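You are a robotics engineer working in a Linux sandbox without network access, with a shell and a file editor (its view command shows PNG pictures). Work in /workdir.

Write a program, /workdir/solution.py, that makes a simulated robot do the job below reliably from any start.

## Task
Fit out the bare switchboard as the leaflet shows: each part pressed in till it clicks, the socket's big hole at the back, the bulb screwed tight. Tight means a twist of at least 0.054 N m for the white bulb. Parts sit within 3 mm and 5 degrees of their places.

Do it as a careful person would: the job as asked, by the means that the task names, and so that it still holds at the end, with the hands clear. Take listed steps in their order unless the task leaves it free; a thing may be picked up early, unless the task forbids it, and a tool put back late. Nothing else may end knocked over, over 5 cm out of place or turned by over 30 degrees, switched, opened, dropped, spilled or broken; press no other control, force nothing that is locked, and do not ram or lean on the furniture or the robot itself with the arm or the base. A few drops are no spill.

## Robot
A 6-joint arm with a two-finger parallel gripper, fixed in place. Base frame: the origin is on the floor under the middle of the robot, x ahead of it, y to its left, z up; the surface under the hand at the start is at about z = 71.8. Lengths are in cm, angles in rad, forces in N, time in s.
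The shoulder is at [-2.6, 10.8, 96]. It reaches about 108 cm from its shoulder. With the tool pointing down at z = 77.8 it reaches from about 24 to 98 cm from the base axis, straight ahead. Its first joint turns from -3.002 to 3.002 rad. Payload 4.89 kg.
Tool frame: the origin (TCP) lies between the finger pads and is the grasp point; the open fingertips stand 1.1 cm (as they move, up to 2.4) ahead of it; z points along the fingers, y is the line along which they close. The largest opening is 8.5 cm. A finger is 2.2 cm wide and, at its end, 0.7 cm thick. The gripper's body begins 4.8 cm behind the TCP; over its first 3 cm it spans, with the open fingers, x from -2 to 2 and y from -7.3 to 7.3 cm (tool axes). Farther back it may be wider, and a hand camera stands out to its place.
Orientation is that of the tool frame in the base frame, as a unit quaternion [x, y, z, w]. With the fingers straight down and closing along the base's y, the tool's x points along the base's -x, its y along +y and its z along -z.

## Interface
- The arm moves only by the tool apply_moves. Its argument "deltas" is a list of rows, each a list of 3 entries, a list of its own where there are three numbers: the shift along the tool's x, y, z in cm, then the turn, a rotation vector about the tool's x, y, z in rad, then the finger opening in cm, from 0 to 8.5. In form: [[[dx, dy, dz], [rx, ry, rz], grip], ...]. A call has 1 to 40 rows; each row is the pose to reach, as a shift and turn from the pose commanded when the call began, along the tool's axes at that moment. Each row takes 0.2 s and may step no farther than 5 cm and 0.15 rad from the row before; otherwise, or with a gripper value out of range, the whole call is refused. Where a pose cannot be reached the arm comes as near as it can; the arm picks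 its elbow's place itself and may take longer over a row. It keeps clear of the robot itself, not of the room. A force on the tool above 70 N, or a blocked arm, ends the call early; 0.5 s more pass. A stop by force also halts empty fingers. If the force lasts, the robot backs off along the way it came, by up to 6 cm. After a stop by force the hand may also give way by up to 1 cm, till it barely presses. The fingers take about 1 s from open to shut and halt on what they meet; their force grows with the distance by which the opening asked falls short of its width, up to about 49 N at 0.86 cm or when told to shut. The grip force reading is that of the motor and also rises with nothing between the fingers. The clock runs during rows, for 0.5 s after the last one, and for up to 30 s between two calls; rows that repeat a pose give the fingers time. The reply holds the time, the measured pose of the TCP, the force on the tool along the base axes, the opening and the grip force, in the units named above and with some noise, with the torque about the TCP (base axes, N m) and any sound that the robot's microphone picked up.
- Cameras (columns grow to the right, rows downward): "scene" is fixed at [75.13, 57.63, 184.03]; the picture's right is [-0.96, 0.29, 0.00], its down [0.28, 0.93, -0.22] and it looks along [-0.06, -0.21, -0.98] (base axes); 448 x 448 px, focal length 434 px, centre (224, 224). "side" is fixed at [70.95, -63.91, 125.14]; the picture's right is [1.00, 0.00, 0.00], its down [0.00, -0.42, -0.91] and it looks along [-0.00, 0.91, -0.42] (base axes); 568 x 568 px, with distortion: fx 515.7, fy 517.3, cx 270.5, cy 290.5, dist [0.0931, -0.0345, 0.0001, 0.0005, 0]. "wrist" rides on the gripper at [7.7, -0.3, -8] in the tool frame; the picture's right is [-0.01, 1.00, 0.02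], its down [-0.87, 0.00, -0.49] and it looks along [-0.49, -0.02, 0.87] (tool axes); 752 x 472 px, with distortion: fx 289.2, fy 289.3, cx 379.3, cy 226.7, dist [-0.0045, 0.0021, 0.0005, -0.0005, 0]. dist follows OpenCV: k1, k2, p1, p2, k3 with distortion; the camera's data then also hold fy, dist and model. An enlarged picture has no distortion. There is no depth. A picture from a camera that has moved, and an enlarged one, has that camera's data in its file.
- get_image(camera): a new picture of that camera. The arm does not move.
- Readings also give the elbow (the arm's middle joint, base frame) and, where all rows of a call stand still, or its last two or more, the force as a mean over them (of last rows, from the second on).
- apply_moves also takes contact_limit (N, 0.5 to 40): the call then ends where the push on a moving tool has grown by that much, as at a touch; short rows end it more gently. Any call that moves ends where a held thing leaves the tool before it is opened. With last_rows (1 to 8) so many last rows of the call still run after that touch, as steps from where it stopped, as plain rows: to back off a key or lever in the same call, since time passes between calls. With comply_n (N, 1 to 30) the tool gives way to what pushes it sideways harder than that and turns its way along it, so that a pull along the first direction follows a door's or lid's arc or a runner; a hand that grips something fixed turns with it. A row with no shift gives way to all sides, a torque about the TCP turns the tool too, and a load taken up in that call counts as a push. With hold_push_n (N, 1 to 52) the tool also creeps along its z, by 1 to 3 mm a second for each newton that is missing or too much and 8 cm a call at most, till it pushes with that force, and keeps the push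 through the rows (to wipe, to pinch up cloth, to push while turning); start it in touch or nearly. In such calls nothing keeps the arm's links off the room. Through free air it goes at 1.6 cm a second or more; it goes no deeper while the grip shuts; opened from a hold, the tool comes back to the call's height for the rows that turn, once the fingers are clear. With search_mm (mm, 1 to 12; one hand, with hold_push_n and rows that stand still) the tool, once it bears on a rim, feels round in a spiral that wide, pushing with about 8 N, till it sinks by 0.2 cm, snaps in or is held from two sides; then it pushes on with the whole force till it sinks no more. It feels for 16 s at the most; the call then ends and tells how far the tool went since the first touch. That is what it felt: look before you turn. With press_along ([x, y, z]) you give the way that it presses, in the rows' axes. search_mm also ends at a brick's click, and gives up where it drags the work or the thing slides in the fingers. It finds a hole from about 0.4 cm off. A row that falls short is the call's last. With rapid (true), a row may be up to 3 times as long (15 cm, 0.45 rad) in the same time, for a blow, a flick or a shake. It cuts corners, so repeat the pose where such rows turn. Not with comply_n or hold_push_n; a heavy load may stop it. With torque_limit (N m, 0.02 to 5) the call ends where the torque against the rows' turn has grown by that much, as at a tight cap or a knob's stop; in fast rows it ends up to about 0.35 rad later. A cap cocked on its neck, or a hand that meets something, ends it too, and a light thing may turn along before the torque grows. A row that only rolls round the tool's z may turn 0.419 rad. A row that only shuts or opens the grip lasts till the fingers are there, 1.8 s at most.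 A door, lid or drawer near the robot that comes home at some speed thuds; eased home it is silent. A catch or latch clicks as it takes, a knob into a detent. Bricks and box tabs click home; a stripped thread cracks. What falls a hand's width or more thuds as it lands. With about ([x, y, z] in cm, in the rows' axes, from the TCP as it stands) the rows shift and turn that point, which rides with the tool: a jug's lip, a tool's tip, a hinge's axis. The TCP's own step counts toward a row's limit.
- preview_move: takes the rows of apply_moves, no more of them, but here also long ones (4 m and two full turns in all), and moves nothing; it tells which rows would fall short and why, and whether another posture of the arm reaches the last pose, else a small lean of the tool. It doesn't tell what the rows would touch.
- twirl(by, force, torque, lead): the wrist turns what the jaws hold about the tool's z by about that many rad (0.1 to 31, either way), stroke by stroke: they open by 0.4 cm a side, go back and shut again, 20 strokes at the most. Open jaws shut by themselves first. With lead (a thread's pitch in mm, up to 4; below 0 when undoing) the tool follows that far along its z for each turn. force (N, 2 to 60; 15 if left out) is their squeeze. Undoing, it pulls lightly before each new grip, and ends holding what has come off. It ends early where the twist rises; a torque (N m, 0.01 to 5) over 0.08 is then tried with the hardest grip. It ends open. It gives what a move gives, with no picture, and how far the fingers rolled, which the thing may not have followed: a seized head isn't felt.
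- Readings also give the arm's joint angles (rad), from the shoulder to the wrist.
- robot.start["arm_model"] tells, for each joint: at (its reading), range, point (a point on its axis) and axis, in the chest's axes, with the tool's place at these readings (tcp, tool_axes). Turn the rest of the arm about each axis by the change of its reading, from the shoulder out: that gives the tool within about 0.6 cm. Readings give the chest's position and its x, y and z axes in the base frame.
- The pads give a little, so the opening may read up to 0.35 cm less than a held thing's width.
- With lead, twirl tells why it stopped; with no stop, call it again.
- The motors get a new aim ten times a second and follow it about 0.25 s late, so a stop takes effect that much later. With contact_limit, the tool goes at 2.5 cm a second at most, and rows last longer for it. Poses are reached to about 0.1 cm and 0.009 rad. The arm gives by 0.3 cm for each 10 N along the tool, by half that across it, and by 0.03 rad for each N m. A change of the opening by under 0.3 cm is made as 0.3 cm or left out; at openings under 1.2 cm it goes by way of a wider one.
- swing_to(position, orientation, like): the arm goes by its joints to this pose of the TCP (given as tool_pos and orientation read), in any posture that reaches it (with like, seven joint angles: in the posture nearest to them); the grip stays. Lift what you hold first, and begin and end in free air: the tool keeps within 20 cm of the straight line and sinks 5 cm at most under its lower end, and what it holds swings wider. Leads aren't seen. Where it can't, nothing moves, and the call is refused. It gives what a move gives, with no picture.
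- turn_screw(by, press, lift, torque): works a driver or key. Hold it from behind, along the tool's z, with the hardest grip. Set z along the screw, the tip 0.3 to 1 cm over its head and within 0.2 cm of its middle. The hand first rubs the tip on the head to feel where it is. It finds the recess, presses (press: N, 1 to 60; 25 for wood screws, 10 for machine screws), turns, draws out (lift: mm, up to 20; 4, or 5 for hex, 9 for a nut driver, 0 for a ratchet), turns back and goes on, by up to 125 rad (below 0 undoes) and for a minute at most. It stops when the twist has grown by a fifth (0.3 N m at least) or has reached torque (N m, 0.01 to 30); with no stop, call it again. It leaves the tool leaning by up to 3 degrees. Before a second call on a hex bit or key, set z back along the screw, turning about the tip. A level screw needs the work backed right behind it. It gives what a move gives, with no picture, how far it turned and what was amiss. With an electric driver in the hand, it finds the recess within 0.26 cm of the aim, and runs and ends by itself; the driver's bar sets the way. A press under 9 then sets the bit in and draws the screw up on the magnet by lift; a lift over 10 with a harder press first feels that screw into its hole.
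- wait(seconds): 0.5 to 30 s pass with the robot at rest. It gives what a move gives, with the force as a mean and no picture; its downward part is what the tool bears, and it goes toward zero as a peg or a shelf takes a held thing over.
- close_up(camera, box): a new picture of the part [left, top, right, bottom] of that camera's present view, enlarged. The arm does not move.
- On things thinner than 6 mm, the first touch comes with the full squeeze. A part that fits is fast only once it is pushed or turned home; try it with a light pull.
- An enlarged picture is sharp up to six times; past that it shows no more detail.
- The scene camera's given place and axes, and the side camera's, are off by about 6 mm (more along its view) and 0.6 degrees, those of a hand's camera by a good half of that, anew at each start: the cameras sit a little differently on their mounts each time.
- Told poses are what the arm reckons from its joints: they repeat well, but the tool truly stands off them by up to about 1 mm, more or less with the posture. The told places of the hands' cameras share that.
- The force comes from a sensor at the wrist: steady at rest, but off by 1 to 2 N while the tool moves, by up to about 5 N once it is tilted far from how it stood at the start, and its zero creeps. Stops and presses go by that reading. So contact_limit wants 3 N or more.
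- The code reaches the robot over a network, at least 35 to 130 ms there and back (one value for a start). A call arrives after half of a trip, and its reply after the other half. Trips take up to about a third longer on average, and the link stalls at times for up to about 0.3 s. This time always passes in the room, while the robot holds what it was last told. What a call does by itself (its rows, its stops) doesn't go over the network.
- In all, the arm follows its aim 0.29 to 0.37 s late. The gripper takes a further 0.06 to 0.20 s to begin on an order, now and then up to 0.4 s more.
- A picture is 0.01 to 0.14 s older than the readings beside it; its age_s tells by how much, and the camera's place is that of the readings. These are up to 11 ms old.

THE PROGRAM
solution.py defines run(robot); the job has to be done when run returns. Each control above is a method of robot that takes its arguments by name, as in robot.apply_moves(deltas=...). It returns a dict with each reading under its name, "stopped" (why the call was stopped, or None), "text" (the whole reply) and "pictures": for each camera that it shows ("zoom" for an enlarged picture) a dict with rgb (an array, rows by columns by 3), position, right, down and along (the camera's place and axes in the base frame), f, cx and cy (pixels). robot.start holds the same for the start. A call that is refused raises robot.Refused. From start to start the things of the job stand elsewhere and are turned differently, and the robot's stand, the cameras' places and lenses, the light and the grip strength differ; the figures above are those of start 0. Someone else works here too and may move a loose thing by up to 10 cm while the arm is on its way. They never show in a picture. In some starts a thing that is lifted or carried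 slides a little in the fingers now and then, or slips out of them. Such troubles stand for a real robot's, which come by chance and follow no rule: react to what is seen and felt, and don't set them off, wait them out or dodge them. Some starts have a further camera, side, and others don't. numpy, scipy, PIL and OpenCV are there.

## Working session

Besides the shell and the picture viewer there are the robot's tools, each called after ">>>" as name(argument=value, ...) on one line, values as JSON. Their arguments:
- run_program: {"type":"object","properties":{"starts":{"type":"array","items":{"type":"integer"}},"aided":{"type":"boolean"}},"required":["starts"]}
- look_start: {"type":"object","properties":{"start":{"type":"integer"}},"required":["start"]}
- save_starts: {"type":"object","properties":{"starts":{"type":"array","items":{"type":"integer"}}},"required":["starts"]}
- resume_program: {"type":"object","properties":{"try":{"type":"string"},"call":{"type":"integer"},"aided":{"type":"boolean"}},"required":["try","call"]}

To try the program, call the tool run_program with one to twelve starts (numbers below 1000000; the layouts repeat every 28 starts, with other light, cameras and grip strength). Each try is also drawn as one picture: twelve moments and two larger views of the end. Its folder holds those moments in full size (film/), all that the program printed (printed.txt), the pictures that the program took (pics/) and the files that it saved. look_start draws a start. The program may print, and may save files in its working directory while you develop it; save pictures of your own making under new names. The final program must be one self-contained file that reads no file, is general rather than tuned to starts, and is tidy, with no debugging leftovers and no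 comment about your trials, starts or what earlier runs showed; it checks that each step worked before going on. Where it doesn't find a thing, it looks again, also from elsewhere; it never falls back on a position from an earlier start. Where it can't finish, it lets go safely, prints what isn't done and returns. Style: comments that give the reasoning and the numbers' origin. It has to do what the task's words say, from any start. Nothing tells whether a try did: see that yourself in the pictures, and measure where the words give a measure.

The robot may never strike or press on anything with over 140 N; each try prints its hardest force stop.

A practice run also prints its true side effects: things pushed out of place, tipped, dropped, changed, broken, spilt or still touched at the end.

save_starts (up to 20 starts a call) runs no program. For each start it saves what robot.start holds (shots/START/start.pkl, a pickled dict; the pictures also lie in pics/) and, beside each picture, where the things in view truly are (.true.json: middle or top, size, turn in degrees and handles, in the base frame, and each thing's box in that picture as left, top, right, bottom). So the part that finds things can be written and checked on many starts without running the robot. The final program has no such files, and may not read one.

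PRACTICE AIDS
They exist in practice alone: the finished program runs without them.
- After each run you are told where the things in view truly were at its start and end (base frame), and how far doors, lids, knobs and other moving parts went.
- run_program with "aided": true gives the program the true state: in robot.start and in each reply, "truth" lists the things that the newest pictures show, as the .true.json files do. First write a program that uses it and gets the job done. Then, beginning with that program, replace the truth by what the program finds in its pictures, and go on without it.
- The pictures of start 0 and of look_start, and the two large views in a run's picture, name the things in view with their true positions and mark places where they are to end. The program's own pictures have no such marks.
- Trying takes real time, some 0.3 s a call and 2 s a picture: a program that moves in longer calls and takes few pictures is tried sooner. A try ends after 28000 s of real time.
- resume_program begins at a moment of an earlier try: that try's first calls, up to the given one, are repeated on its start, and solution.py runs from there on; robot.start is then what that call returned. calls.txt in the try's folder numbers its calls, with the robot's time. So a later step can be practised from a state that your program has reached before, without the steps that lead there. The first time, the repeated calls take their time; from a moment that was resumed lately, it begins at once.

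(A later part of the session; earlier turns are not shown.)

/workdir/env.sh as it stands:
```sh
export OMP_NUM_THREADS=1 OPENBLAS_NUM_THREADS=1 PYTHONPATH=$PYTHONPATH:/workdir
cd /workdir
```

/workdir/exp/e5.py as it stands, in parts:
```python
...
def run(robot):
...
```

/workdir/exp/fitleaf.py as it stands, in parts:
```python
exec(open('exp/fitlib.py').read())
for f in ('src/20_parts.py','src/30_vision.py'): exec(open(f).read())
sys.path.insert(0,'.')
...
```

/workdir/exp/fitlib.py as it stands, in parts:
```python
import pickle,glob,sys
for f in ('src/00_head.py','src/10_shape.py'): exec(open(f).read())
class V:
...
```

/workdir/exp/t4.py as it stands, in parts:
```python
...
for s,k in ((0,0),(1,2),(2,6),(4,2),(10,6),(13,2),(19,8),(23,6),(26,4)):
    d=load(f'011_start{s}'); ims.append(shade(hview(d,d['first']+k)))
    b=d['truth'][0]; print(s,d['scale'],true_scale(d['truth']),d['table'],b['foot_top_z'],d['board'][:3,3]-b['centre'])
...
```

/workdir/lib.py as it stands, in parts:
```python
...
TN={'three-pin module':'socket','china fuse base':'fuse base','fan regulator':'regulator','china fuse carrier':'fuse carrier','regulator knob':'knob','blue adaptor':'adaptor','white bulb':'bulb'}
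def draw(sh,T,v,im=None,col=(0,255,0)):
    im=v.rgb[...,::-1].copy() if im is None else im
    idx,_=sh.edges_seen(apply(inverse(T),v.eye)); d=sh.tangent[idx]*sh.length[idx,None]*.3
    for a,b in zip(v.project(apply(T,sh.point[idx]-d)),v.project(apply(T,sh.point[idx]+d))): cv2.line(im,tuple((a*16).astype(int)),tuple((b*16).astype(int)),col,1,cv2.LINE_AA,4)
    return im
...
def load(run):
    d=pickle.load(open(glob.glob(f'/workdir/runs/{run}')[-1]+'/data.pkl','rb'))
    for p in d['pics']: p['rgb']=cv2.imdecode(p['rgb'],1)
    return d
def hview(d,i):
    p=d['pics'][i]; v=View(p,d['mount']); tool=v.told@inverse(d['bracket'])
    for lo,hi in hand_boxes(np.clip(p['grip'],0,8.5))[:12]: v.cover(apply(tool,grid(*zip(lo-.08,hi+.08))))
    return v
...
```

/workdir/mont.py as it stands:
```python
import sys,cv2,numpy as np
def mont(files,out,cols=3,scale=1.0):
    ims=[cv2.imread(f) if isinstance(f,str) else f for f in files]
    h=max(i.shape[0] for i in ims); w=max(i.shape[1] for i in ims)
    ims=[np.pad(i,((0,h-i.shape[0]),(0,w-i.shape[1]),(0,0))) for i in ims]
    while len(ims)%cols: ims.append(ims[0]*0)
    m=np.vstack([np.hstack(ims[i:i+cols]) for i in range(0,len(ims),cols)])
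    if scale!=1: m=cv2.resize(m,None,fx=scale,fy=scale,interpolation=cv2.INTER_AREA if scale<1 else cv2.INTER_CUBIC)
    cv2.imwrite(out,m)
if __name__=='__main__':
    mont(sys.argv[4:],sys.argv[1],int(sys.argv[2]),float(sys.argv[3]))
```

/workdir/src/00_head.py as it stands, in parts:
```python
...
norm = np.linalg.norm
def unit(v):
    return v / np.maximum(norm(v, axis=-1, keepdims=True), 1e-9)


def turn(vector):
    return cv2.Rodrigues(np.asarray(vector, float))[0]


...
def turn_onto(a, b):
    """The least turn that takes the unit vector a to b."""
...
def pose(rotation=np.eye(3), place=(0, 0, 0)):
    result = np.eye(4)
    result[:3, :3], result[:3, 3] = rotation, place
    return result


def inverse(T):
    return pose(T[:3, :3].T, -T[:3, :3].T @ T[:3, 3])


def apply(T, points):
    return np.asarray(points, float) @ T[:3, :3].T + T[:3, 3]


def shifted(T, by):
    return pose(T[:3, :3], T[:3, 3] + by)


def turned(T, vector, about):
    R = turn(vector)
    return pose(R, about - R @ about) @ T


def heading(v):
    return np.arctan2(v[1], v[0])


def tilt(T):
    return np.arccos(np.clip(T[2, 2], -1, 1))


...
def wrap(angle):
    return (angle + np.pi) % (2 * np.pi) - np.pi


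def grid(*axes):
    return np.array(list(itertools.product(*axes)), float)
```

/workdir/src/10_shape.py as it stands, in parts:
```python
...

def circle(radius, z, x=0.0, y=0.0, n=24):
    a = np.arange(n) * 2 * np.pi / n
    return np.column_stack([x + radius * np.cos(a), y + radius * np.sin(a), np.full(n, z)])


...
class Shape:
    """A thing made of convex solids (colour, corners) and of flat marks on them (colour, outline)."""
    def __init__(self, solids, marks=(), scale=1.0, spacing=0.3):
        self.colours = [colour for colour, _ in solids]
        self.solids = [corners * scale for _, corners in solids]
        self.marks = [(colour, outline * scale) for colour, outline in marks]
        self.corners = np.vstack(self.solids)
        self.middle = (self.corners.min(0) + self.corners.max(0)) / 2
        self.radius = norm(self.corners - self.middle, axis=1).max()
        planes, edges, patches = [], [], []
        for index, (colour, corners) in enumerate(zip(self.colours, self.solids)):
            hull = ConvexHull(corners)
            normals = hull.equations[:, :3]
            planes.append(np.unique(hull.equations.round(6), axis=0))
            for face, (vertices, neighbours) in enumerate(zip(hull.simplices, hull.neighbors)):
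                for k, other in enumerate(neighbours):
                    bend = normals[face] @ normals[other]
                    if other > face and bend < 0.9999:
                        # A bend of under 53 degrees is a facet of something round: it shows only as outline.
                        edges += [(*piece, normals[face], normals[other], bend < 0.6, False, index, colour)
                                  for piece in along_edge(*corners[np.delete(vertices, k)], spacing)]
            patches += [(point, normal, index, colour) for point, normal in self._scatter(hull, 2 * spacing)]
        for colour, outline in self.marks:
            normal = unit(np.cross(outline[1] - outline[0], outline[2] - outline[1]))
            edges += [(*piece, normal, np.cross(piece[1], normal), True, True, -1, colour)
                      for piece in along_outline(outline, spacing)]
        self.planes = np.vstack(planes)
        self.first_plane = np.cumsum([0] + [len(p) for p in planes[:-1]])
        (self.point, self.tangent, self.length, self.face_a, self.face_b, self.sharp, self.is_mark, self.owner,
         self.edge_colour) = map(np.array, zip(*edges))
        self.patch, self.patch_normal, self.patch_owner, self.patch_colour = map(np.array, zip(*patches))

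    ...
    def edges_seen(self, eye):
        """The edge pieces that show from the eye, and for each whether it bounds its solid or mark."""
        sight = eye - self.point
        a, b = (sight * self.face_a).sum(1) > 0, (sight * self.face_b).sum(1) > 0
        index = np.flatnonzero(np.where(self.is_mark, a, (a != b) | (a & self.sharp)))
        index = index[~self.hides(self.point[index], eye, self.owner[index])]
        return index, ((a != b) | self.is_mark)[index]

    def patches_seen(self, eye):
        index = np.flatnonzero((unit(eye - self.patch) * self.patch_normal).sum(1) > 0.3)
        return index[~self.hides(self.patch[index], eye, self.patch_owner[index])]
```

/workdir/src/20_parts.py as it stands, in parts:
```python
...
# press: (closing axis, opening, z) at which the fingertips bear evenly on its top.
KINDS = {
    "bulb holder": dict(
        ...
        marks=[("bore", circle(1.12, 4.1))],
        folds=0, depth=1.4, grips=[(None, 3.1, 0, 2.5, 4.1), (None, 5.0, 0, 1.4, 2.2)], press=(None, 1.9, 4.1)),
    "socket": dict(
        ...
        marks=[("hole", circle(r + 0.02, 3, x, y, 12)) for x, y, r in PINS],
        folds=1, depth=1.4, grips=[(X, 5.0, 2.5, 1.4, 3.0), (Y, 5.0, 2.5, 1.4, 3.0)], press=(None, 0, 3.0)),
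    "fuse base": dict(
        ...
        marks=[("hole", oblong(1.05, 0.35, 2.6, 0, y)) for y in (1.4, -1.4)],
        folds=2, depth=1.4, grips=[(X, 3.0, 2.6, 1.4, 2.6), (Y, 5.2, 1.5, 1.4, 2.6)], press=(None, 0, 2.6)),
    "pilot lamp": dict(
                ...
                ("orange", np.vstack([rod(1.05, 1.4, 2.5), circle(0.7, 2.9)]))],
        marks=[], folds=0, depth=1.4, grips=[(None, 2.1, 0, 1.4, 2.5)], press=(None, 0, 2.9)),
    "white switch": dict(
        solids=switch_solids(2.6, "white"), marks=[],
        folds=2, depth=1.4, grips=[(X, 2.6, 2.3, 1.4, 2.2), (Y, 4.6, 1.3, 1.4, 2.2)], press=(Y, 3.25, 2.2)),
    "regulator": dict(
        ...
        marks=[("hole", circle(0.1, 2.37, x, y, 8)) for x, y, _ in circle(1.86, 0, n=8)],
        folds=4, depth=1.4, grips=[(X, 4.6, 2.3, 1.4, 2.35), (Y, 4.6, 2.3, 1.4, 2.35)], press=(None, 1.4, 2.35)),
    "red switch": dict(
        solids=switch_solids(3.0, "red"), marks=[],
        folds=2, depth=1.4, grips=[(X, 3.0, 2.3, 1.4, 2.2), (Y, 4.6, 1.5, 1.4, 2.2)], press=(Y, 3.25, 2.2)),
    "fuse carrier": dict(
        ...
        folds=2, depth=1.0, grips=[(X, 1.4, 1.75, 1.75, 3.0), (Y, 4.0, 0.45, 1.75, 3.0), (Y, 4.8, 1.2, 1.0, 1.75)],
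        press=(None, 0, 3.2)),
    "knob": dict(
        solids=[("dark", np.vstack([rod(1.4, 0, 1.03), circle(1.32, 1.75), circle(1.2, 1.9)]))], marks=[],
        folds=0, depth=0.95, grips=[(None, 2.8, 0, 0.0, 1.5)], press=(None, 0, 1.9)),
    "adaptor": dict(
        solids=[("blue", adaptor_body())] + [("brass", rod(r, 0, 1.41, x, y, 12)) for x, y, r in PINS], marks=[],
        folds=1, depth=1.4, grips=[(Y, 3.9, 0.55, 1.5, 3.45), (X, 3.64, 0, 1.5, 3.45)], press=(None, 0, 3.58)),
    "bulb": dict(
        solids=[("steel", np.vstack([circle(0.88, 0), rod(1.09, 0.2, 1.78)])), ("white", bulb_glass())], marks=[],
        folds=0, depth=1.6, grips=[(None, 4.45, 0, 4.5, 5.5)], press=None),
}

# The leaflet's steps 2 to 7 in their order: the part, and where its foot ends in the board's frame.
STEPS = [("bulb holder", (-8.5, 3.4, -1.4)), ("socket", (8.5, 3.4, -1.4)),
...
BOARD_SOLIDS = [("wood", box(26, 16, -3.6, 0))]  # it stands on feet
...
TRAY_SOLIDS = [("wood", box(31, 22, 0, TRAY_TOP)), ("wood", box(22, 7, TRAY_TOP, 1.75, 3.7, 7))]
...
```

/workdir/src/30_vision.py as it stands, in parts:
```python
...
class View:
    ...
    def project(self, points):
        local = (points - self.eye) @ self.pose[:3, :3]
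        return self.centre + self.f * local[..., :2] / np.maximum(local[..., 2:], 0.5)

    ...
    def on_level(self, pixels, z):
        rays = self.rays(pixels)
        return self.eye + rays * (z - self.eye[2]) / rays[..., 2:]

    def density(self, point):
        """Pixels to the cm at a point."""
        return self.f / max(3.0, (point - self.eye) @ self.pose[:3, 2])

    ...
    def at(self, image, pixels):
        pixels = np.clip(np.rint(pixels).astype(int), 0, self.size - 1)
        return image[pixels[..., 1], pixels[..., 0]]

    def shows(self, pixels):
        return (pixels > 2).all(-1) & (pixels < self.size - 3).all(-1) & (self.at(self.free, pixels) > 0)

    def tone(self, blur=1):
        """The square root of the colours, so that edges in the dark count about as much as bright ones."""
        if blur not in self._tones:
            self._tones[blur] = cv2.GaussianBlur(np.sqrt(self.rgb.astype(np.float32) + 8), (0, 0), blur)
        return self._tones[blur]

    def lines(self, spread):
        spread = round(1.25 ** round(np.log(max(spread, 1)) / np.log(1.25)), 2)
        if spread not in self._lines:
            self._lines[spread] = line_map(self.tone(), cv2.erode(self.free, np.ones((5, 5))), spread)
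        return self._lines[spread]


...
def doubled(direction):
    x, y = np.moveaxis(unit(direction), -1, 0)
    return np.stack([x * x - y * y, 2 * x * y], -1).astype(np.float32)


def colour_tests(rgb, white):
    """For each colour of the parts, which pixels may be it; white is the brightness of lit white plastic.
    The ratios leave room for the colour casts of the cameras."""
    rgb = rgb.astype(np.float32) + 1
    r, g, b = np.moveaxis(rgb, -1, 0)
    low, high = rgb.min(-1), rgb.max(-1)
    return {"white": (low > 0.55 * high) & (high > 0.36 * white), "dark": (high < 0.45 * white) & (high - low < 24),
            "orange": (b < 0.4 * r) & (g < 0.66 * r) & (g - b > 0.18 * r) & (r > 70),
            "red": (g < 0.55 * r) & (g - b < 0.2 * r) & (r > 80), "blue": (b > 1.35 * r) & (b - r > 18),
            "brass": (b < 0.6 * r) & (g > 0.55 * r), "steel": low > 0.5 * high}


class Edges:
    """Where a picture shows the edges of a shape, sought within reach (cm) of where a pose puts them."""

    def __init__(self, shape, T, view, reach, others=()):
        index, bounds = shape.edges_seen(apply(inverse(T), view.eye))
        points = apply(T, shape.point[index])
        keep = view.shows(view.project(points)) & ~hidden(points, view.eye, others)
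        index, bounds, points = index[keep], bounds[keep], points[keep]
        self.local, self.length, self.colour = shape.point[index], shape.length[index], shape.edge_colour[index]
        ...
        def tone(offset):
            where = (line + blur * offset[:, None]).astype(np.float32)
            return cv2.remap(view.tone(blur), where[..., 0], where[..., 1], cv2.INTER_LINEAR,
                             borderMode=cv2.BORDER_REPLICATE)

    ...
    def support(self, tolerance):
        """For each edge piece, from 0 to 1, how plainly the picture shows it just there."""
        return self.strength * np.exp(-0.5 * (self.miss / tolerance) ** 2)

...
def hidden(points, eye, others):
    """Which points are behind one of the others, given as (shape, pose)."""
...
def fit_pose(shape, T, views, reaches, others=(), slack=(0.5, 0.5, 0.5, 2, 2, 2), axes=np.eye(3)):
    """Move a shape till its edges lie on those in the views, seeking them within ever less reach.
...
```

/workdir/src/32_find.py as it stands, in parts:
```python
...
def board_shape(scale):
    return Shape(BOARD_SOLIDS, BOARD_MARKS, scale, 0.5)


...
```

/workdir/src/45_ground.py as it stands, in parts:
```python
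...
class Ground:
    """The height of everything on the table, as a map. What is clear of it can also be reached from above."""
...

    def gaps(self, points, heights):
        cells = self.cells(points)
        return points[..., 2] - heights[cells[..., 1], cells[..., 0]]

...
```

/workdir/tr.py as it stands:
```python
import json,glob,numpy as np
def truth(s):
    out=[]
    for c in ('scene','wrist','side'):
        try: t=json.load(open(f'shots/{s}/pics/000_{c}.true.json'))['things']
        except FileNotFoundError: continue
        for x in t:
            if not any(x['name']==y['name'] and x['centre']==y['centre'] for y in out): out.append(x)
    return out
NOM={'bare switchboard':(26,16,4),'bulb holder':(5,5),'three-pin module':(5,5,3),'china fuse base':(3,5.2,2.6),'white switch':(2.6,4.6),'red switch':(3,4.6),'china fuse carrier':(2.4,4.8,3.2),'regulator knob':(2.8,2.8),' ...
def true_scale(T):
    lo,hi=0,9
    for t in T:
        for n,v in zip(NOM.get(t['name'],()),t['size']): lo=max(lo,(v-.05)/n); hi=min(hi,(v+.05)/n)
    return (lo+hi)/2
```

View /workdir/v/a.png

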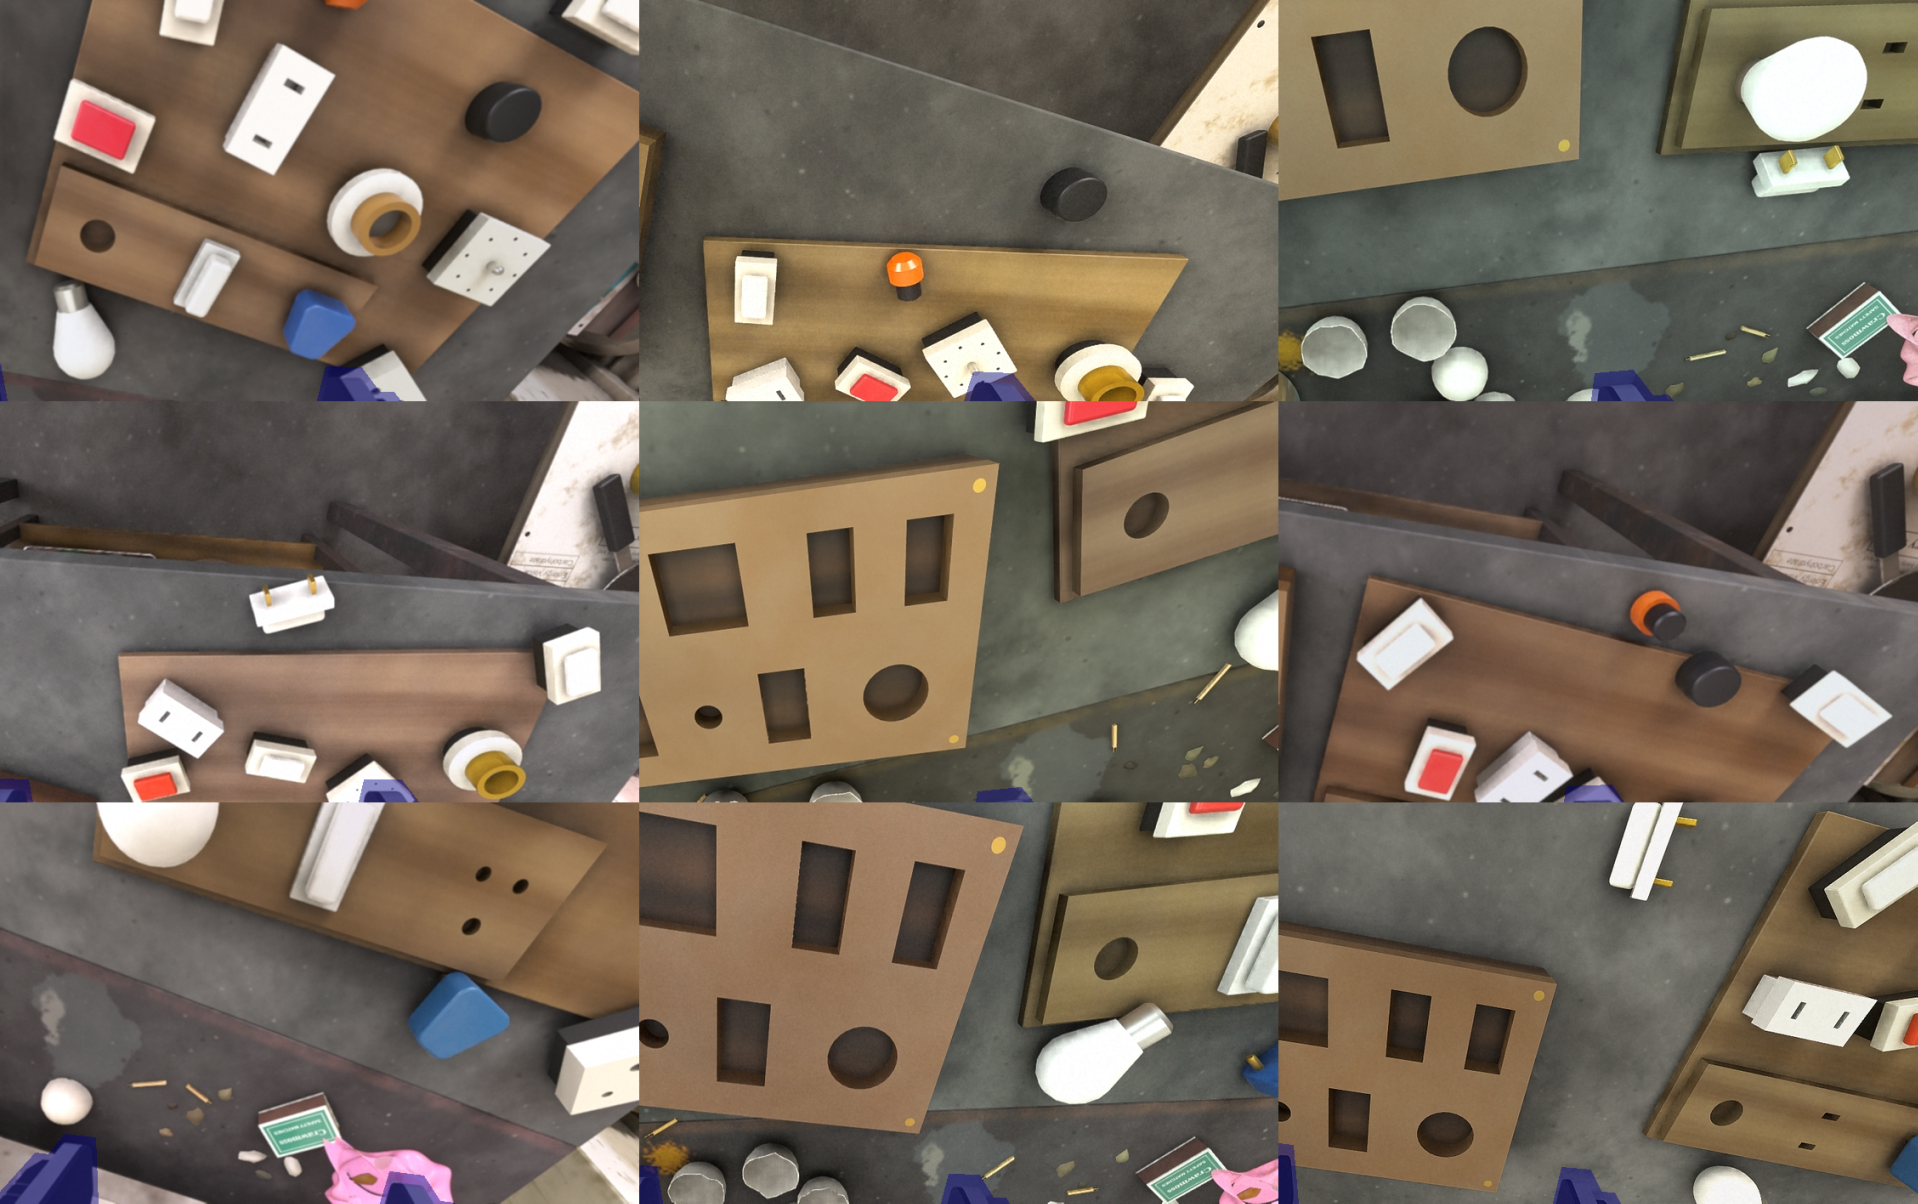

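```bash
. /workdir/env.sh && cat > src/34_spot.py <<'E'
# ------------------------------------------------------------------ telling the parts


@functools.lru_cache(None)
def part_shape(name, scale, spacing=0.3):
    return Shape(KINDS[name]["solids"], KINDS[name]["marks"], scale, spacing)


class Part:
    def __init__(self, name, scale, T, score=0.0):
        self.name, self.scale, self.pose, self.score = name, scale, T, score
        self.kind, self.shape = KINDS[name], part_shape(name, scale)

    @property
    def middle(self):
        return apply(self.pose, self.shape.middle)

    def at(self, T):
        return Part(self.name, self.scale, T, self.score)

    def distance(self, points):
        return self.shape.distance(apply(inverse(self.pose), np.atleast_2d(points)))

    def likeness(self, views, others=()):
        """From 0 to 1, how well the views show the part just so, by its outlines and by its colours."""
        shape, edges, colours = self.shape, np.zeros(2), np.zeros(2)
        for view in views:
            tolerance = max(0.06, 1.2 / view.density(self.middle))
            seen = Edges(shape, self.pose, view, 2.5 * tolerance, others)
            # Edges within one colour, and those of dark plastic in its own shadow, often don't show.
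            weight = seen.length * np.where(seen.bounds, 1, 0.2) * np.where(seen.colour == "dark", 0.4, 1)
            edges += seen.support(tolerance) @ weight, weight.sum()
            index = shape.patches_seen(apply(inverse(self.pose), view.eye))
            points = apply(self.pose, shape.patch[index])
            pixels = view.project(points)
            shown = view.shows(pixels) & ~hidden(points, view.eye, others)
            right = view.at(view.colours, pixels)[np.arange(len(index)), shape.patch_hue[index]]
            colours += (right & shown).sum(), shown.sum()
        return edges[0] / max(edges[1], 1.2 * shape.radius * len(views)) * colours[0] / max(colours[1], 1)

    def refit(self, views, reaches, others=(), **options):
        part = self.at(fit_pose(self.shape, self.pose, views, reaches, others, **options))
        part.score = part.likeness(views, others)
        return part


def obstacles(parts):
    return [(part.shape, part.pose) for part in parts]


def blobs(views, middle, radius, ground_level, cell=0.25):
    """(colour, place) of each blob of a part's size that all views show near middle."""
    steps = np.arange(-radius, radius, cell)
    places = np.dstack([*np.meshgrid(steps, steps), np.zeros((len(steps),) * 2)]) + middle
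    places[..., 2] = ground_level(places) + 1.8
    pixels = [view.project(places) for view in views]
    shown = np.all([view.shows(where) for view, where in zip(views, pixels)], 0)
    inside = cv2.erode(shown.astype(np.uint8), np.ones((7, 7)), borderValue=0) > 0

    def smooth(layers, spread):
        return cv2.GaussianBlur(np.mean(layers, 0, dtype=np.float32), (0, 0), spread / cell)

    found = []
    for colour, spread, least in (("red", 0.8, 0.25), ("orange", 0.7, 0.2), ("blue", 1, 0.3), ("bright", 1.1, 0.3), ("dark", 0.9, 0.14)):
        if colour == "dark":  # the knob is only a little darker than the counter
            shade = [-2 * np.log(view.at(view.tone(), where).max(2)) for view, where in zip(views, pixels)]
            shade = np.maximum(shade, np.median(shade))
            strength = smooth(shade, spread) - smooth(shade, 2.5)
        else:
            strength = smooth([view.at(view.colours, where)[..., HUES.index(colour)] for view, where in zip(views, pixels)], spread)
        peaks = (strength == cv2.dilate(strength, np.ones((11, 11)))) & (strength > least) & inside
        found += [(colour, place) for place in places[peaks][np.argsort(-strength[peaks])][:14]]
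    return found


def best_place(part, turns, middle, levels, views, reach=1.8):
    """For each orientation, the part at its likeliest place near middle, with its lowest point on one of the levels."""
    shape = part_shape(part.name, part.scale, 0.55)
    shifts = grid(*[np.arange(-reach, reach + 0.01, 0.3)] * 2, np.subtract(levels, levels[0]))
    found = []
    for R in turns:
        T = pose(R, np.r_[(middle - R @ shape.middle)[:2], levels[0] - (shape.corners @ R[2]).min()])
        edges, colours = 0, 0
        for view in views:
            eye, centre = apply(inverse(T), view.eye), apply(T, shape.middle)
            moved = (view.project(centre + shifts) - view.project(centre))[:, None].astype(np.float32)
            index, bounds = shape.edges_seen(eye)
            index = index[bounds]
            pixels = view.project(apply(T, shape.point[index]))
            ways = view.project(apply(T, shape.point[index] + shape.tangent[index] * shape.length[index, None])) - pixels
            weight = norm(ways, axis=1) / max(1, norm(ways, axis=1).sum())
            lines = view.at(view.lines(0.17 * view.density(middle)), pixels.astype(np.float32) + moved)
            edges = edges + lines.reshape(len(shifts), -1) @ (doubled(ways) * weight[:, None]).ravel()
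            index = shape.patches_seen(eye)
            hues = view.at(view.colours, view.project(apply(T, shape.patch[index])).astype(np.float32) + moved)
            colours = colours + hues[:, np.arange(len(index)), shape.patch_hue[index]].sum(1) / max(1, len(index))
        score = (edges + 0.7 * colours) / len(views)
        found.append(Part(part.name, part.scale, shifted(T, shifts[score.argmax()]), score.max()))
    return sorted(found, key=lambda guess: -guess.score)


def identify(colour, middle, names, scale, levels, views, others):
    """The part that best explains a blob. Its usual ways of lying are tried first, then leaning and tumbled ones."""
    def lying(name, up):
        folds = KINDS[name]["folds"] if abs(up[2]) == 1 else 1
        yaws = np.arange(0, 2 * np.pi / folds - 0.01, np.radians(12)) if folds else [0]
        turns = [turn(Z * yaw) @ turn_onto(unit(np.array(up, float)), Z) for yaw in yaws]
        return best_place(Part(name, scale, None), turns, middle, levels, views)[:2]

    def refine(guesses):
        guesses = sorted(guesses, key=lambda guess: -guess.score)[:8]
        return [guess.refit(views, (0.5, 0.35, 0.25, 0.15, 0.1), others) for guess in guesses]

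    def ranked(parts):
        return sorted(parts, key=lambda part: -part.score)

    names = [name for name in names if KINDS[name]["blob"] == colour]
    if not names:
        return None
    fits = ranked(refine([guess for name in names for up in KINDS[name]["rests"] for guess in lying(name, up)]))
    if fits[0].score < SURE and colour != "dark" or 0.3 < fits[0].score < SURE:
        leans = [turn(lean * way) for lean in (0.25, 0.5) for way in circle(1, 0, n=8)]
        fits += refine([guess for fit in fits[:4]
                        for guess in best_place(fit, [R @ fit.pose[:3, :3] for R in leans], fit.middle, levels, views, 0.9)[:2]])
        if ranked(fits)[0].score < SURE:
            fits += refine([guess for name in names for up in TUMBLED[KINDS[name]["folds"]] for guess in lying(name, up)])
    best = ranked(fits)[0]
    # Some parts look nearly the same when turned; their small differences decide.
    twins = [best.at(turned(best.pose, best.pose[:3, :3] @ vector, best.middle)) for vector in best.kind.get("twins", ())]
    return ranked([best] + refine(twins))[0]


E
python3 - <<'E'
p='src/20_parts.py'; s=open(p).read()
def add(after,text):
    global s
    assert s.count(after)==1,after
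    s=s.replace(after,after[:-2]+',\n        '+text+'),')
add('press=(None, 1.9, 4.1)),','blob="bright", rests=[Z]')
add('press=(None, 0, 3.0)),','blob="bright", rests=[Z], twins=[Z * np.pi / 2, Z * np.pi, -Z * np.pi / 2]')
add('press=(None, 0, 2.6)),','blob="bright", rests=[Z]')
add('press=(None, 0, 2.9)),','blob="orange", rests=[Z, X, -Z]')
add('(Y, 4.6, 1.3, 1.4, 2.2)], press=(Y, 3.25, 2.2)),','blob="bright", rests=[Z]')
add('press=(None, 1.4, 2.35)),','blob="bright", rests=[Z]')
add('(Y, 4.6, 1.5, 1.4, 2.2)], press=(Y, 3.25, 2.2)),','blob="red", rests=[Z]')
add('press=(None, 0, 3.2)),','blob="bright", rests=[Z, X - 0.36 * Z]')
add('press=(None, 0, 1.9)),','blob="dark", rests=[Z]')
add('press=(None, 0, 3.58)),','blob="blue", rests=[Z], twins=[Z * np.radians(a) for a in (80, 120, 180, -120, -80)]')
add('press=None),','blob="bright", rests=[Z, X + 0.25 * Z]')
s=s.replace('''KINDS = {''','''# blob: the colour that gives it away. rests: its axes that usually point up. twins: turns that hardly show.
KINDS = {''')
s=s.replace('''# The leaflet's steps''','''TUMBLED = {0: [X, -Z], 1: [X, -X, Y, -Y, -Z], 2: [X, Y, -Z], 4: [X, -Z]}  # other rests, by the number of folds
SURE, LIKELY = 0.72, 0.55  # likeness of a part that is beyond doubt, and the least that counts

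# The leaflet's steps''').replace("}\n\nTUMBLED","}\nTUMBLED")
open(p,'w').write(s)
p='src/10_shape.py'; s=open(p).read()
s=s.replace('''def circle(''','''HUES = ("white", "bright", "dark", "orange", "red", "blue", "brass", "steel", "wood")


def circle(''',1).replace("shapes\n\n\nHUES","shapes\n\nHUES").replace("(point, normal, index, colour) for","(point, normal, index, HUES.index(colour)) for").replace("self.patch_colour","self.patch_hue")
open(p,'w').write(s)
p='src/30_vision.py'; s=open(p).read()
a=s.index('def colour_tests'); b=s.index('class Edges')
s=s[:a]+s[b:]
s=s.replace('''    def lines(self, spread):''','''    @functools.cached_property
    def colours(self):
        """For each pixel, which of the HUES it may be. The ratios leave room for the cameras' colour casts."""
        rgb = cv2.blur(self.rgb, (3, 3)).astype(np.float32) + 1
        r, g, b = np.moveaxis(rgb, -1, 0)
        low, high = rgb.min(-1), rgb.max(-1)
        white = min(255, max(np.percentile(low, 99), 2.6 * np.median(low)))  # the counter has a third of its brightness
        pale, warm = low > 0.62 * high, (b < 0.62 * r) & (g > 0.55 * r)
        return np.dstack([pale & (low > 0.45 * white), pale & (low > 0.66 * white), (high < 0.5 * white) & (high - low < 24),
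                          (b < 0.33 * r) & (g < 0.62 * r) & (g - b > 0.18 * r) & (r > 90),
                          (g < 0.55 * r) & (g - b < 0.2 * r) & (r > 110), (b > 1.35 * r) & (b - r > 18),
                          warm, low > 0.5 * high, warm])

    def lines(self, spread):''')
s=s.replace('''        pixels = np.clip(np.rint(pixels).astype(int), 0, self.size - 1)
        return image[pixels[..., 1], pixels[..., 0]]''','''        column, row = ((pixels[..., i] + 0.5).astype(np.int32).clip(0, self.size[i] - 1) for i in (0, 1))
        return image.reshape(-1, *image.shape[2:]).take(row * self.size[0] + column, axis=0)''')
open(p,'w').write(s)
E
cat > exp/t5.py <<'E'
from lib import *
from multiprocessing import Pool
def f(run):
    d=load(run); s=d['scale']; out=[]; T=[dict(t,name=TN.get(t['name'],t['name'])) for t in d['truth'] if TN.get(t['name'],t['name']) in KINDS]
    g=Ground(np.r_[d['tray'][:2,3],d['table']],[apply(d['tray'],c*s) for _,c in TRAY_SOLIDS]+[apply(d['board'],BOARD_SOLIDS[0][1]*s)],circle(300,0))
    others=[(board_shape(s),d['board']),(Shape(TRAY_SOLIDS,(),s,3),shifted(d['tray'],-Z*.05))]
    level=lambda p:p[...,2]-g.gaps(p,g.exact)
    for i in range(d['first'],len(d['pics']),2):
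        vs=[hview(d,i),hview(d,i+1)]; m=vs[0].on_level(vs[0].size/2,d['table']+2)
        for c,p in blobs(vs,m,18,level):
            if not all(v.shows(v.project(p+circle(2.2,0,n=8))).all() for v in vs): continue
            t=min(T,key=lambda t:norm((t['centre']-p)[:2])); near=norm((t['centre']-p)[:2])<2.8 and KINDS[t['name']]['blob']==c
            if near and t.get('ok'): continue
            t0=time.time(); lv=np.unique(np.r_[level(p+grid((-2,0,2),(-2,0,2),[0])).round(2)]); 
            if lv.max()>d['table']+1.3: lv=np.r_[lv,lv.max()-1.2*s]
            r=identify(c,p,list(KINDS),s,lv,vs,others); ok=near and r.name==t['name'] and abs(np.degrees(tilt(r.pose))-t['tilt'])<8 and norm(r.middle-t['centre'])<.7
            fo=r.kind['folds']
            if ok and fo and t['tilt']<30: ok=abs(wrap(fo*(heading(r.pose[:,0])-np.radians(t['yaw'])))/fo)<.12
            if ok and r.score>.6: t['ok']=1
            v=vs[0]; u=v.project(p); k=v.density(p)*4.5
            im=cv2.warpAffine(draw(r.shape,r.pose,v),np.array([[80/k,0,80-u[0]*80/k],[0,80/k,80-u[1]*80/k]]),(160,160)); cv2.putText(im,'%s %s %.2f'%(run[9:],r.name[:8],r.score),(2,12),0,.42,(0,255,255))
            out.append((ok,t['name'] if near else None,r.name,r.score,time.time()-t0,im,r.middle-t['centre']))
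    print(run,'missed',[(t['name'],t['tilt']) for t in T if not t.get('ok')],'%.0fs'%sum(o[4] for o in out),len(out),flush=True)
    return out
if __name__=='__main__':
    with Pool(2) as p: R=sum(p.map(f,[f'011_start{s}' for s in (sys.argv[1:] or (0,1,2,4,9,10,13,19,21,23,26))],1),[])
    for n in KINDS: print(n,'right',np.sort([o[3] for o in R if o[0] and o[2]==n])[:8],'wrong',np.sort([o[3] for o in R if not o[0] and o[2]==n])[-5:],'err',np.median([o[6] for o in R if o[0] and o[2]==n] or [0],0))
    bad=sorted([o for o in R if not o[0]],key=lambda o:-o[3]-.3*(o[1] is not None))[:30]+sorted([o for o in R if o[0]],key=lambda o:o[3])[:10]
    mont([o[5] for o in bad],'v/a.png',10)
E
time python3 exp/t5.py
```

```text
011_start1 missed [('pilot lamp', 90)] 15s 40
011_start0 missed [] 19s 47
011_start4 missed [] 11s 48
011_start2 missed [('pilot lamp', 90)] 16s 56
011_start9 missed [] 15s 51
011_start10 missed [] 15s 52
011_start13 missed [] 15s 53
011_start19 missed [('knob', 0)] 16s 52
011_start21 missed [] 16s 54
011_start23 missed [] 15s 63
011_start26 missed [('fuse carrier', 110)] 15s 55
bulb holder right [0.61 0.65 0.68 0.73 0.74 0.78 0.79 0.79] wrong [0.2] err [ 0.01 -0.04  0.02]
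socket right [0.68 0.69 0.69 0.71 0.72 0.82 0.85 0.86] wrong [0.16 0.23 0.27] err [-0.01 -0.06  0.02]
fuse base right [0.64 0.65 0.69 0.72 0.74 0.75 0.77 0.79] wrong [0.21 0.24 0.29 0.33 0.35] err [-0.02 -0.02  0.03]
pilot lamp right [0.49 0.61 0.68 0.69 0.69 0.7  0.72 0.73] wrong [0.66] err [-0.02 -0.05  0.01]
white switch right [0.62 0.65 0.68 0.73 0.75 0.75 0.76 0.77] wrong [0.43 0.45 0.45 0.48 0.52] err [-0.03 -0.04  0.01]
regulator right [0.69 0.72 0.73 0.75 0.79 0.8  0.85 0.86] wrong [0.23 0.29] err [-0.01 -0.06  0.05]
red switch right [0.63 0.64 0.65 0.68 0.71 0.73 0.76 0.78] wrong [0.14 0.18] err [-0.02 -0.05  0.01]
fuse carrier right [0.68 0.69 0.7  0.72 0.73 0.73 0.74 0.74] wrong [0.32 0.33 0.41 0.47 0.47] err [-0.04 -0.02  0.04]
knob right [0.72 0.74 0.75 0.75 0.8  0.8  0.83 0.86] wrong [0.44 0.45 0.47 0.48 0.51] err [-0.01 -0.04 -0.  ]
adaptor right [0.72 0.73 0.78 0.84 0.86 0.9  0.9  0.92] wrong [0.28 0.28 0.28 0.29 0.3 ] err [-0.   -0.03  0.01]
bulb right [0.75 0.77 0.77 0.78 0.79 0.8  0.9  0.91] wrong [0.38 0.42 0.44 0.48 0.86] err [-0.05 -0.02  0.02]
real	1m35.611s
user	2m54.332s
sys	0m0.401s
```

View /workdir/v/a.png

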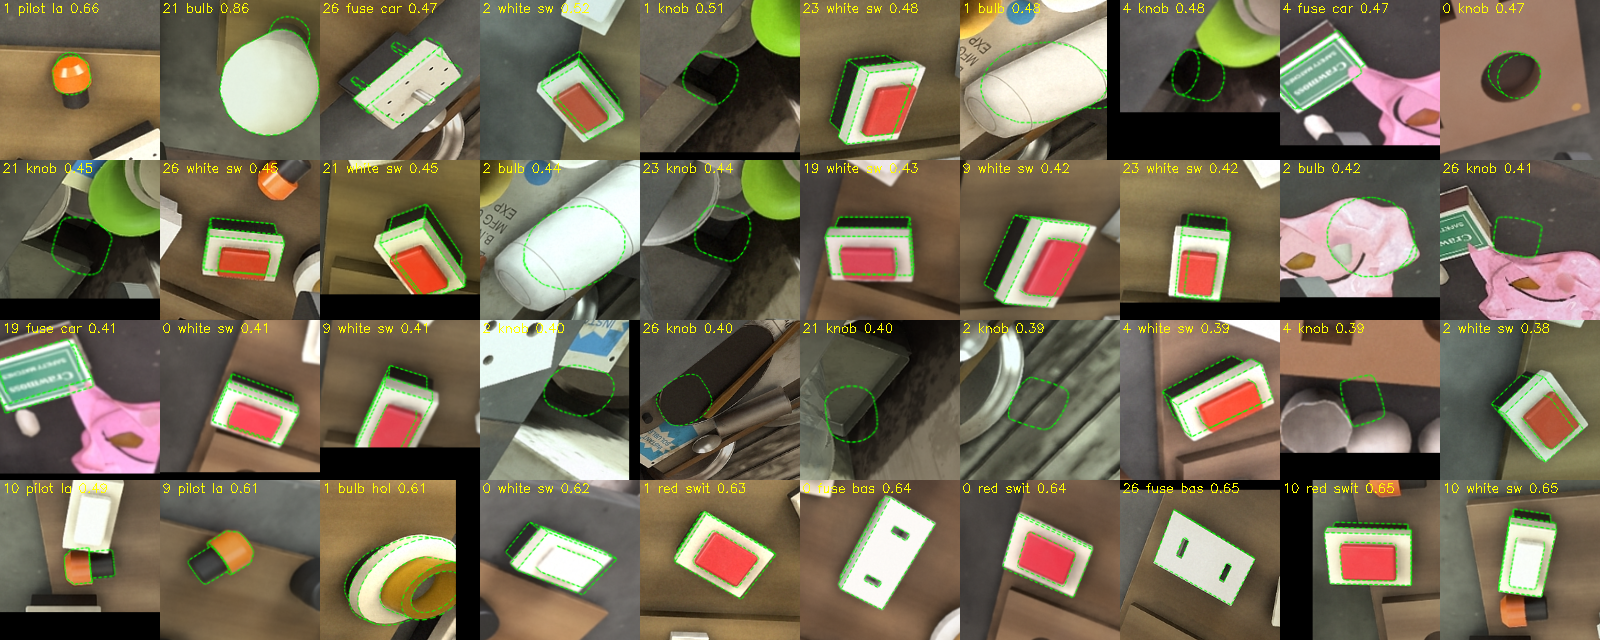

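```bash
. /workdir/env.sh && python3 - <<'E'
p='src/34_spot.py'; s=open(p).read()
a=s.index('def blobs(')
s=s[:a]+'''class Spotter:
    """Finds the parts in a pair of views. support is the Ground that they may lie on, sockets are the places
    where they may stand sunk into it, and others are the (shape, pose) of what may hide them."""

    # Colour, size in cm and least strength of the blobs; a red switch is to be told before its white rim.
    BLOBS = (("red", 0.8, 0.2), ("orange", 0.7, 0.15), ("blue", 1, 0.3), ("bright", 1.1, 0.22), ("dark", 0.9, 0.14))

    def __init__(self, views, support, sockets, others, scale):
        self.views, self.support, self.sockets, self.others, self.scale = views, support, sockets, others, scale

    def shows(self, point, margin):
        return all(view.shows(view.project(point + circle(margin, 0, n=8))).all() for view in self.views)

    def blobs(self, middle, radius, cell=0.25):
        """(colour, place) of each blob of a part's size that both views show within radius of middle."""
        steps = np.arange(-radius - 3, radius + 3, cell)
        places = np.dstack([*np.meshgrid(steps, steps), np.zeros((len(steps),) * 2)]) + middle
        places[..., 2] = self.support.level(places) + 1.8

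        def smooth(layers, spread):
            return cv2.GaussianBlur(np.mean(layers, 0, dtype=np.float32), (0, 0), spread / cell)

        hues = np.array([view.at(view.colours, view.project(places)) for view in self.views])
        shade = [-2 * np.log(view.at(view.tone(), view.project(places)).max(2)) for view in self.views]
        shade = np.maximum(shade, np.median(shade))
        for colour, spread, least in self.BLOBS:
            if colour == "dark":  # the knob is only a little darker than the counter round it
                strength = smooth(shade, spread) - smooth(shade, 2.5)
            else:
                strength = smooth(hues[..., HUES.index(colour)], spread)
            peaks = (strength == cv2.dilate(strength, np.ones((11, 11)))) & (strength > least)
            for place in places[peaks][np.argsort(-strength[peaks])]:
                if norm((place - middle)[:2]) < radius and self.shows(place, 1.8):
                    yield colour, place

    def possible(self, part):
        """1 for a part that rests on its support; less if it floats or is sunk into it."""
        corners = apply(part.pose, part.shape.corners)
        levels = self.support.level(corners[:, None] + circle(0.35, 0, n=4))
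        plugged = tilt(part.pose) < 0.3 and norm((self.sockets - part.pose[:3, 3])[:, :2], axis=1).min() < 0.8
        sunk = (levels.min(1) - corners[:, 2]).max() - plugged * part.kind["depth"] * self.scale
        return np.interp(sunk, (0.3, 0.7), (1, 0.6)) * np.interp((corners[:, 2] - levels.max(1)).min(), (0.3, 0.8), (1, 0.85))

    def refine(self, guesses, reaches=(0.5, 0.35, 0.25, 0.15, 0.1)):
        parts = [guess.refit(self.views, reaches, self.others) for guess in ranked(guesses)[:8]]
        for part in parts:
            part.score *= self.possible(part)
        return parts

    def place(self, name, turns, middle, reach=1.8):
        """The two likeliest of these orientations, each at its best place near middle and on any level there."""
        shape = part_shape(name, self.scale, 0.55)
        levels = list(np.unique(self.support.level(middle + grid((-2, 0, 2), (-2, 0, 2), [0])).round(1)))[:4]
        if norm((self.sockets - middle)[:, :2], axis=1).min() < 3:
            levels.append(levels[-1] - KINDS[name]["depth"] * self.scale)
        shifts = grid(*[np.arange(-reach, reach + 0.01, 0.3)] * 2, np.subtract(levels, levels[0]))
        found = []
        for R in turns:
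            T = pose(R, np.r_[(middle - R @ shape.middle)[:2], levels[0] - (shape.corners @ R[2]).min()])
            score = np.mean([self.rough_likeness(shape, T, shifts, view) for view in self.views], 0)
            found.append(Part(name, self.scale, shifted(T, shifts[score.argmax()]), score.max()))
        return ranked(found)[:2]

    @staticmethod
    def rough_likeness(shape, T, shifts, view):
        eye, centre = apply(inverse(T), view.eye), apply(T, shape.middle)
        moved = (view.project(centre + shifts) - view.project(centre))[:, None]
        index, bounds = shape.edges_seen(eye)
        index = index[bounds]
        pixels = view.project(apply(T, shape.point[index]))
        ways = view.project(apply(T, shape.point[index] + shape.tangent[index] * shape.length[index, None])) - pixels
        weight = norm(ways, axis=1) / max(1, norm(ways, axis=1).sum())
        lines = view.at(view.lines(0.17 * view.density(centre)), pixels + moved)
        index = shape.patches_seen(eye)
        hues = view.at(view.colours, view.project(apply(T, shape.patch[index])) + moved)
        return (lines.reshape(len(shifts), -1) @ (doubled(ways) * weight[:, None]).ravel()
                + 0.7 * hues[:, np.arange(len(index)), shape.patch_hue[index]].sum(1) / max(1, len(index)))

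    def lying(self, name, up, middle):
        folds = KINDS[name]["folds"] if abs(up[2]) == 1 else 1
        yaws = np.arange(0, 2 * np.pi / folds - 0.01, np.radians(12)) if folds else [0]
        return self.place(name, [turn(Z * yaw) @ turn_onto(unit(up), Z) for yaw in yaws], middle)

    def identify(self, names, middle):
        """The part that best explains a blob. The usual ways of lying are tried first, then leaning and tumbled ones."""
        fits = ranked(self.refine([guess for name in names for up in KINDS[name]["rests"] for guess in self.lying(name, up, middle)]))
        if fits[0].score < SURE:
            leans = [turn(lean * way) for lean in (0.25, 0.5) for way in circle(1, 0, n=8)]
            fits = ranked(fits + self.refine([guess for fit in fits[:4] for guess in self.place(
                fit.name, [R @ fit.pose[:3, :3] for R in leans], fit.middle, 0.9)]))
        if fits[0].score < SURE:
            fits = ranked(fits + self.refine([guess for name in names for up in TUMBLED[KINDS[name]["folds"]]
                                              for guess in self.lying(name, up, middle)]))
        best = fits[0]
        twins = [best.at(turned(best.pose, best.pose[:3, :3] @ vector, best.middle)) for vector in best.kind.get("twins", ())]
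        return ranked([best] + self.refine(twins))[0]

    def parts(self, names, middle, radius, expected):
        """The parts of these names within radius of middle, and the places of bright things that are none."""
        found = [part for guess in expected for part in self.refine([guess], (0.3, 0.15, 0.1)) if part.score > SURE]
        self.others, strange = self.others + obstacles(found), []
        for colour, place in self.blobs(middle, radius):
            likely = [name for name in names if KINDS[name]["blob"] == colour]
            if any(part.distance(place + np.outer((-1, 0, 1, 3), Z)).min() < 0.3 for part in found):
                continue
            part = self.identify(likely, place) if likely else None
            if part and part.score > LIKELY and not any(other.distance(part.middle) < 0 for other in found):
                found.append(part)
                self.others += obstacles([part])
            elif colour != "dark":
                strange.append(place)
        return found, [place for place in strange if all(part.distance(place) > 1 for part in found)]


'''
s=s.replace('''def obstacles(parts):''','''def ranked(parts):
    return sorted(parts, key=lambda part: -part.score)


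def obstacles(parts):''')
s=s.replace("        return edges[0] / max(","        self.dev = (edges[0] / max(edges[1], 1e-6), colours[0] / max(colours[1], 1))  # DEV\n        return edges[0] / max(")
open(p,'w').write(s)
p='src/45_ground.py'; s=open(p).read()
s=s.replace('''    def gaps(self, points, heights):''','''    def level(self, points):
        return points[..., 2] - self.gaps(points, self.exact)

    def gaps(self, points, heights):''')
open(p,'w').write(s)
E
cat > exp/t5.py <<'E'
from lib import *
from multiprocessing import Pool
def crop(r,v,txt,n=80):
    u=v.project(r.middle); k=v.density(r.middle)*4.2
    im=cv2.warpAffine(draw(r.shape,r.pose,v),np.array([[n/k,0,n-u[0]*n/k],[0,n/k,n-u[1]*n/k]]),(2*n,2*n)); cv2.putText(im,txt,(2,12),0,.42,(0,255,255)); return im
def f(run):
    d=load(run); s=d['scale']; out=[]; T=[dict(t,name=TN.get(t['name'],t['name'])) for t in d['truth'] if TN.get(t['name'],t['name']) in KINDS]
    g=Ground(np.r_[d['tray'][:2,3],d['table']],[apply(d['tray'],c*s) for _,c in TRAY_SOLIDS]+[apply(d['board'],BOARD_SOLIDS[0][1]*s)],circle(300,0))
    others=[(board_shape(s),d['board']),(Shape(TRAY_SOLIDS,(),s,3),shifted(d['tray'],-Z*.05))]; t0=time.time(); miss=[]
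    so=apply(d['tray'],np.array([(11.4,7,0),(3.8,7,0),(-4.3,7,0)])*s)
    for i in range(d['first'],len(d['pics']),2):
        vs=[hview(d,i),hview(d,i+1)]; m=vs[0].on_level(vs[0].size/2,d['table']+2); sp=Spotter(vs,g,so,others,s)
        F,st=sp.parts(list(KINDS),m,18,[]); got=[]
        for r in F:
            t=min(T,key=lambda t:norm(t['centre']-r.middle))
            ok=r.name==t['name'] and abs(np.degrees(tilt(r.pose))-t['tilt'])<8 and norm(r.middle-t['centre'])<.7
            fo=r.kind['folds']
            if ok and fo and t['tilt']<30: ok=abs(wrap(fo*(heading(r.pose[:,0])-np.radians(t['yaw'])))/fo)<.12
            if ok: got.append(t)
            out.append((ok,r.dev,r.name,r.score,crop(r,vs[0],'%s %.2f %.2f %.2f'%(run[9:],r.score,*r.dev))))
        miss+=[(t['name'],t['tilt'],i) for t in T if t not in got and sp.shows(np.array(t['centre']),2.6) and norm(t['centre']-m)<17]
    print(run,'missed',miss,'%.0fs'%(time.time()-t0),len(out),flush=True)
    return out
if __name__=='__main__':
    with Pool(2) as p: R=sum(p.map(f,[f'011_start{s}' for s in (sys.argv[1:] or (0,1,2,4,9,10,13,19,21,23,26))],1),[])
    for n in KINDS: print(n,'right',np.sort([o[3] for o in R if o[0] and o[2]==n])[:5],'wrong',np.sort([o[3] for o in R if not o[0] and o[2]==n])[-5:],'edge,col',np.median([o[1] for o in R if o[0] and o[2]==n] or [0],0))
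    bad=sorted([o for o in R if not o[0]],key=lambda o:-o[3])[:10]; bad+=sorted([o for o in R if o[0]],key=lambda o:o[3])[:20-len(bad)]
    mont([o[4] for o in bad],'v/a.png',10)
E
time python3 exp/t5.py
```

```text
011_start1 missed [] 25s 20
011_start0 missed [('knob', 0, 23)] 27s 22
011_start4 missed [('bulb', 0, 11)] 18s 24
011_start2 missed [('pilot lamp', 90, 13)] 21s 24
011_start9 missed [] 22s 18
011_start10 missed [('pilot lamp', 90, 13)] 23s 18
011_start13 missed [] 19s 22
011_start19 missed [('pilot lamp', 90, 13), ('knob', 0, 13), ('pilot lamp', 90, 23)] 18s 14
011_start23 missed [] 17s 20
011_start21 missed [] 19s 19
011_start26 missed [('regulator', 18, 11)] 20s 20
bulb holder right [0.61 0.67 0.68 0.69 0.72] wrong [] edge,col [0.85 0.93]
socket right [0.68 0.68 0.69 0.69 0.7 ] wrong [] edge,col [0.81 0.97]
fuse base right [0.62 0.65 0.66 0.68 0.68] wrong [] edge,col [0.87 0.93]
pilot lamp right [0.58 0.63 0.67 0.69 0.7 ] wrong [] edge,col [0.83 0.85]
white switch right [0.62 0.65 0.67 0.68 0.73] wrong [] edge,col [0.82 0.97]
regulator right [0.65 0.69 0.71 0.71 0.73] wrong [] edge,col [0.82 0.98]
red switch right [0.64 0.64 0.64 0.65 0.67] wrong [] edge,col [0.84 0.91]
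fuse carrier right [0.68 0.69 0.7  0.72 0.72] wrong [] edge,col [0.79 0.92]
knob right [0.64 0.71 0.72 0.74 0.74] wrong [0.68] edge,col [0.8 1. ]
adaptor right [0.71 0.75 0.76 0.76 0.78] wrong [] edge,col [0.9  0.99]
bulb right [0.73 0.76 0.76 0.77 0.78] wrong [0.78] edge,col [0.86 0.99]
real	2m6.433s
user	3m50.310s
sys	0m0.382s
```

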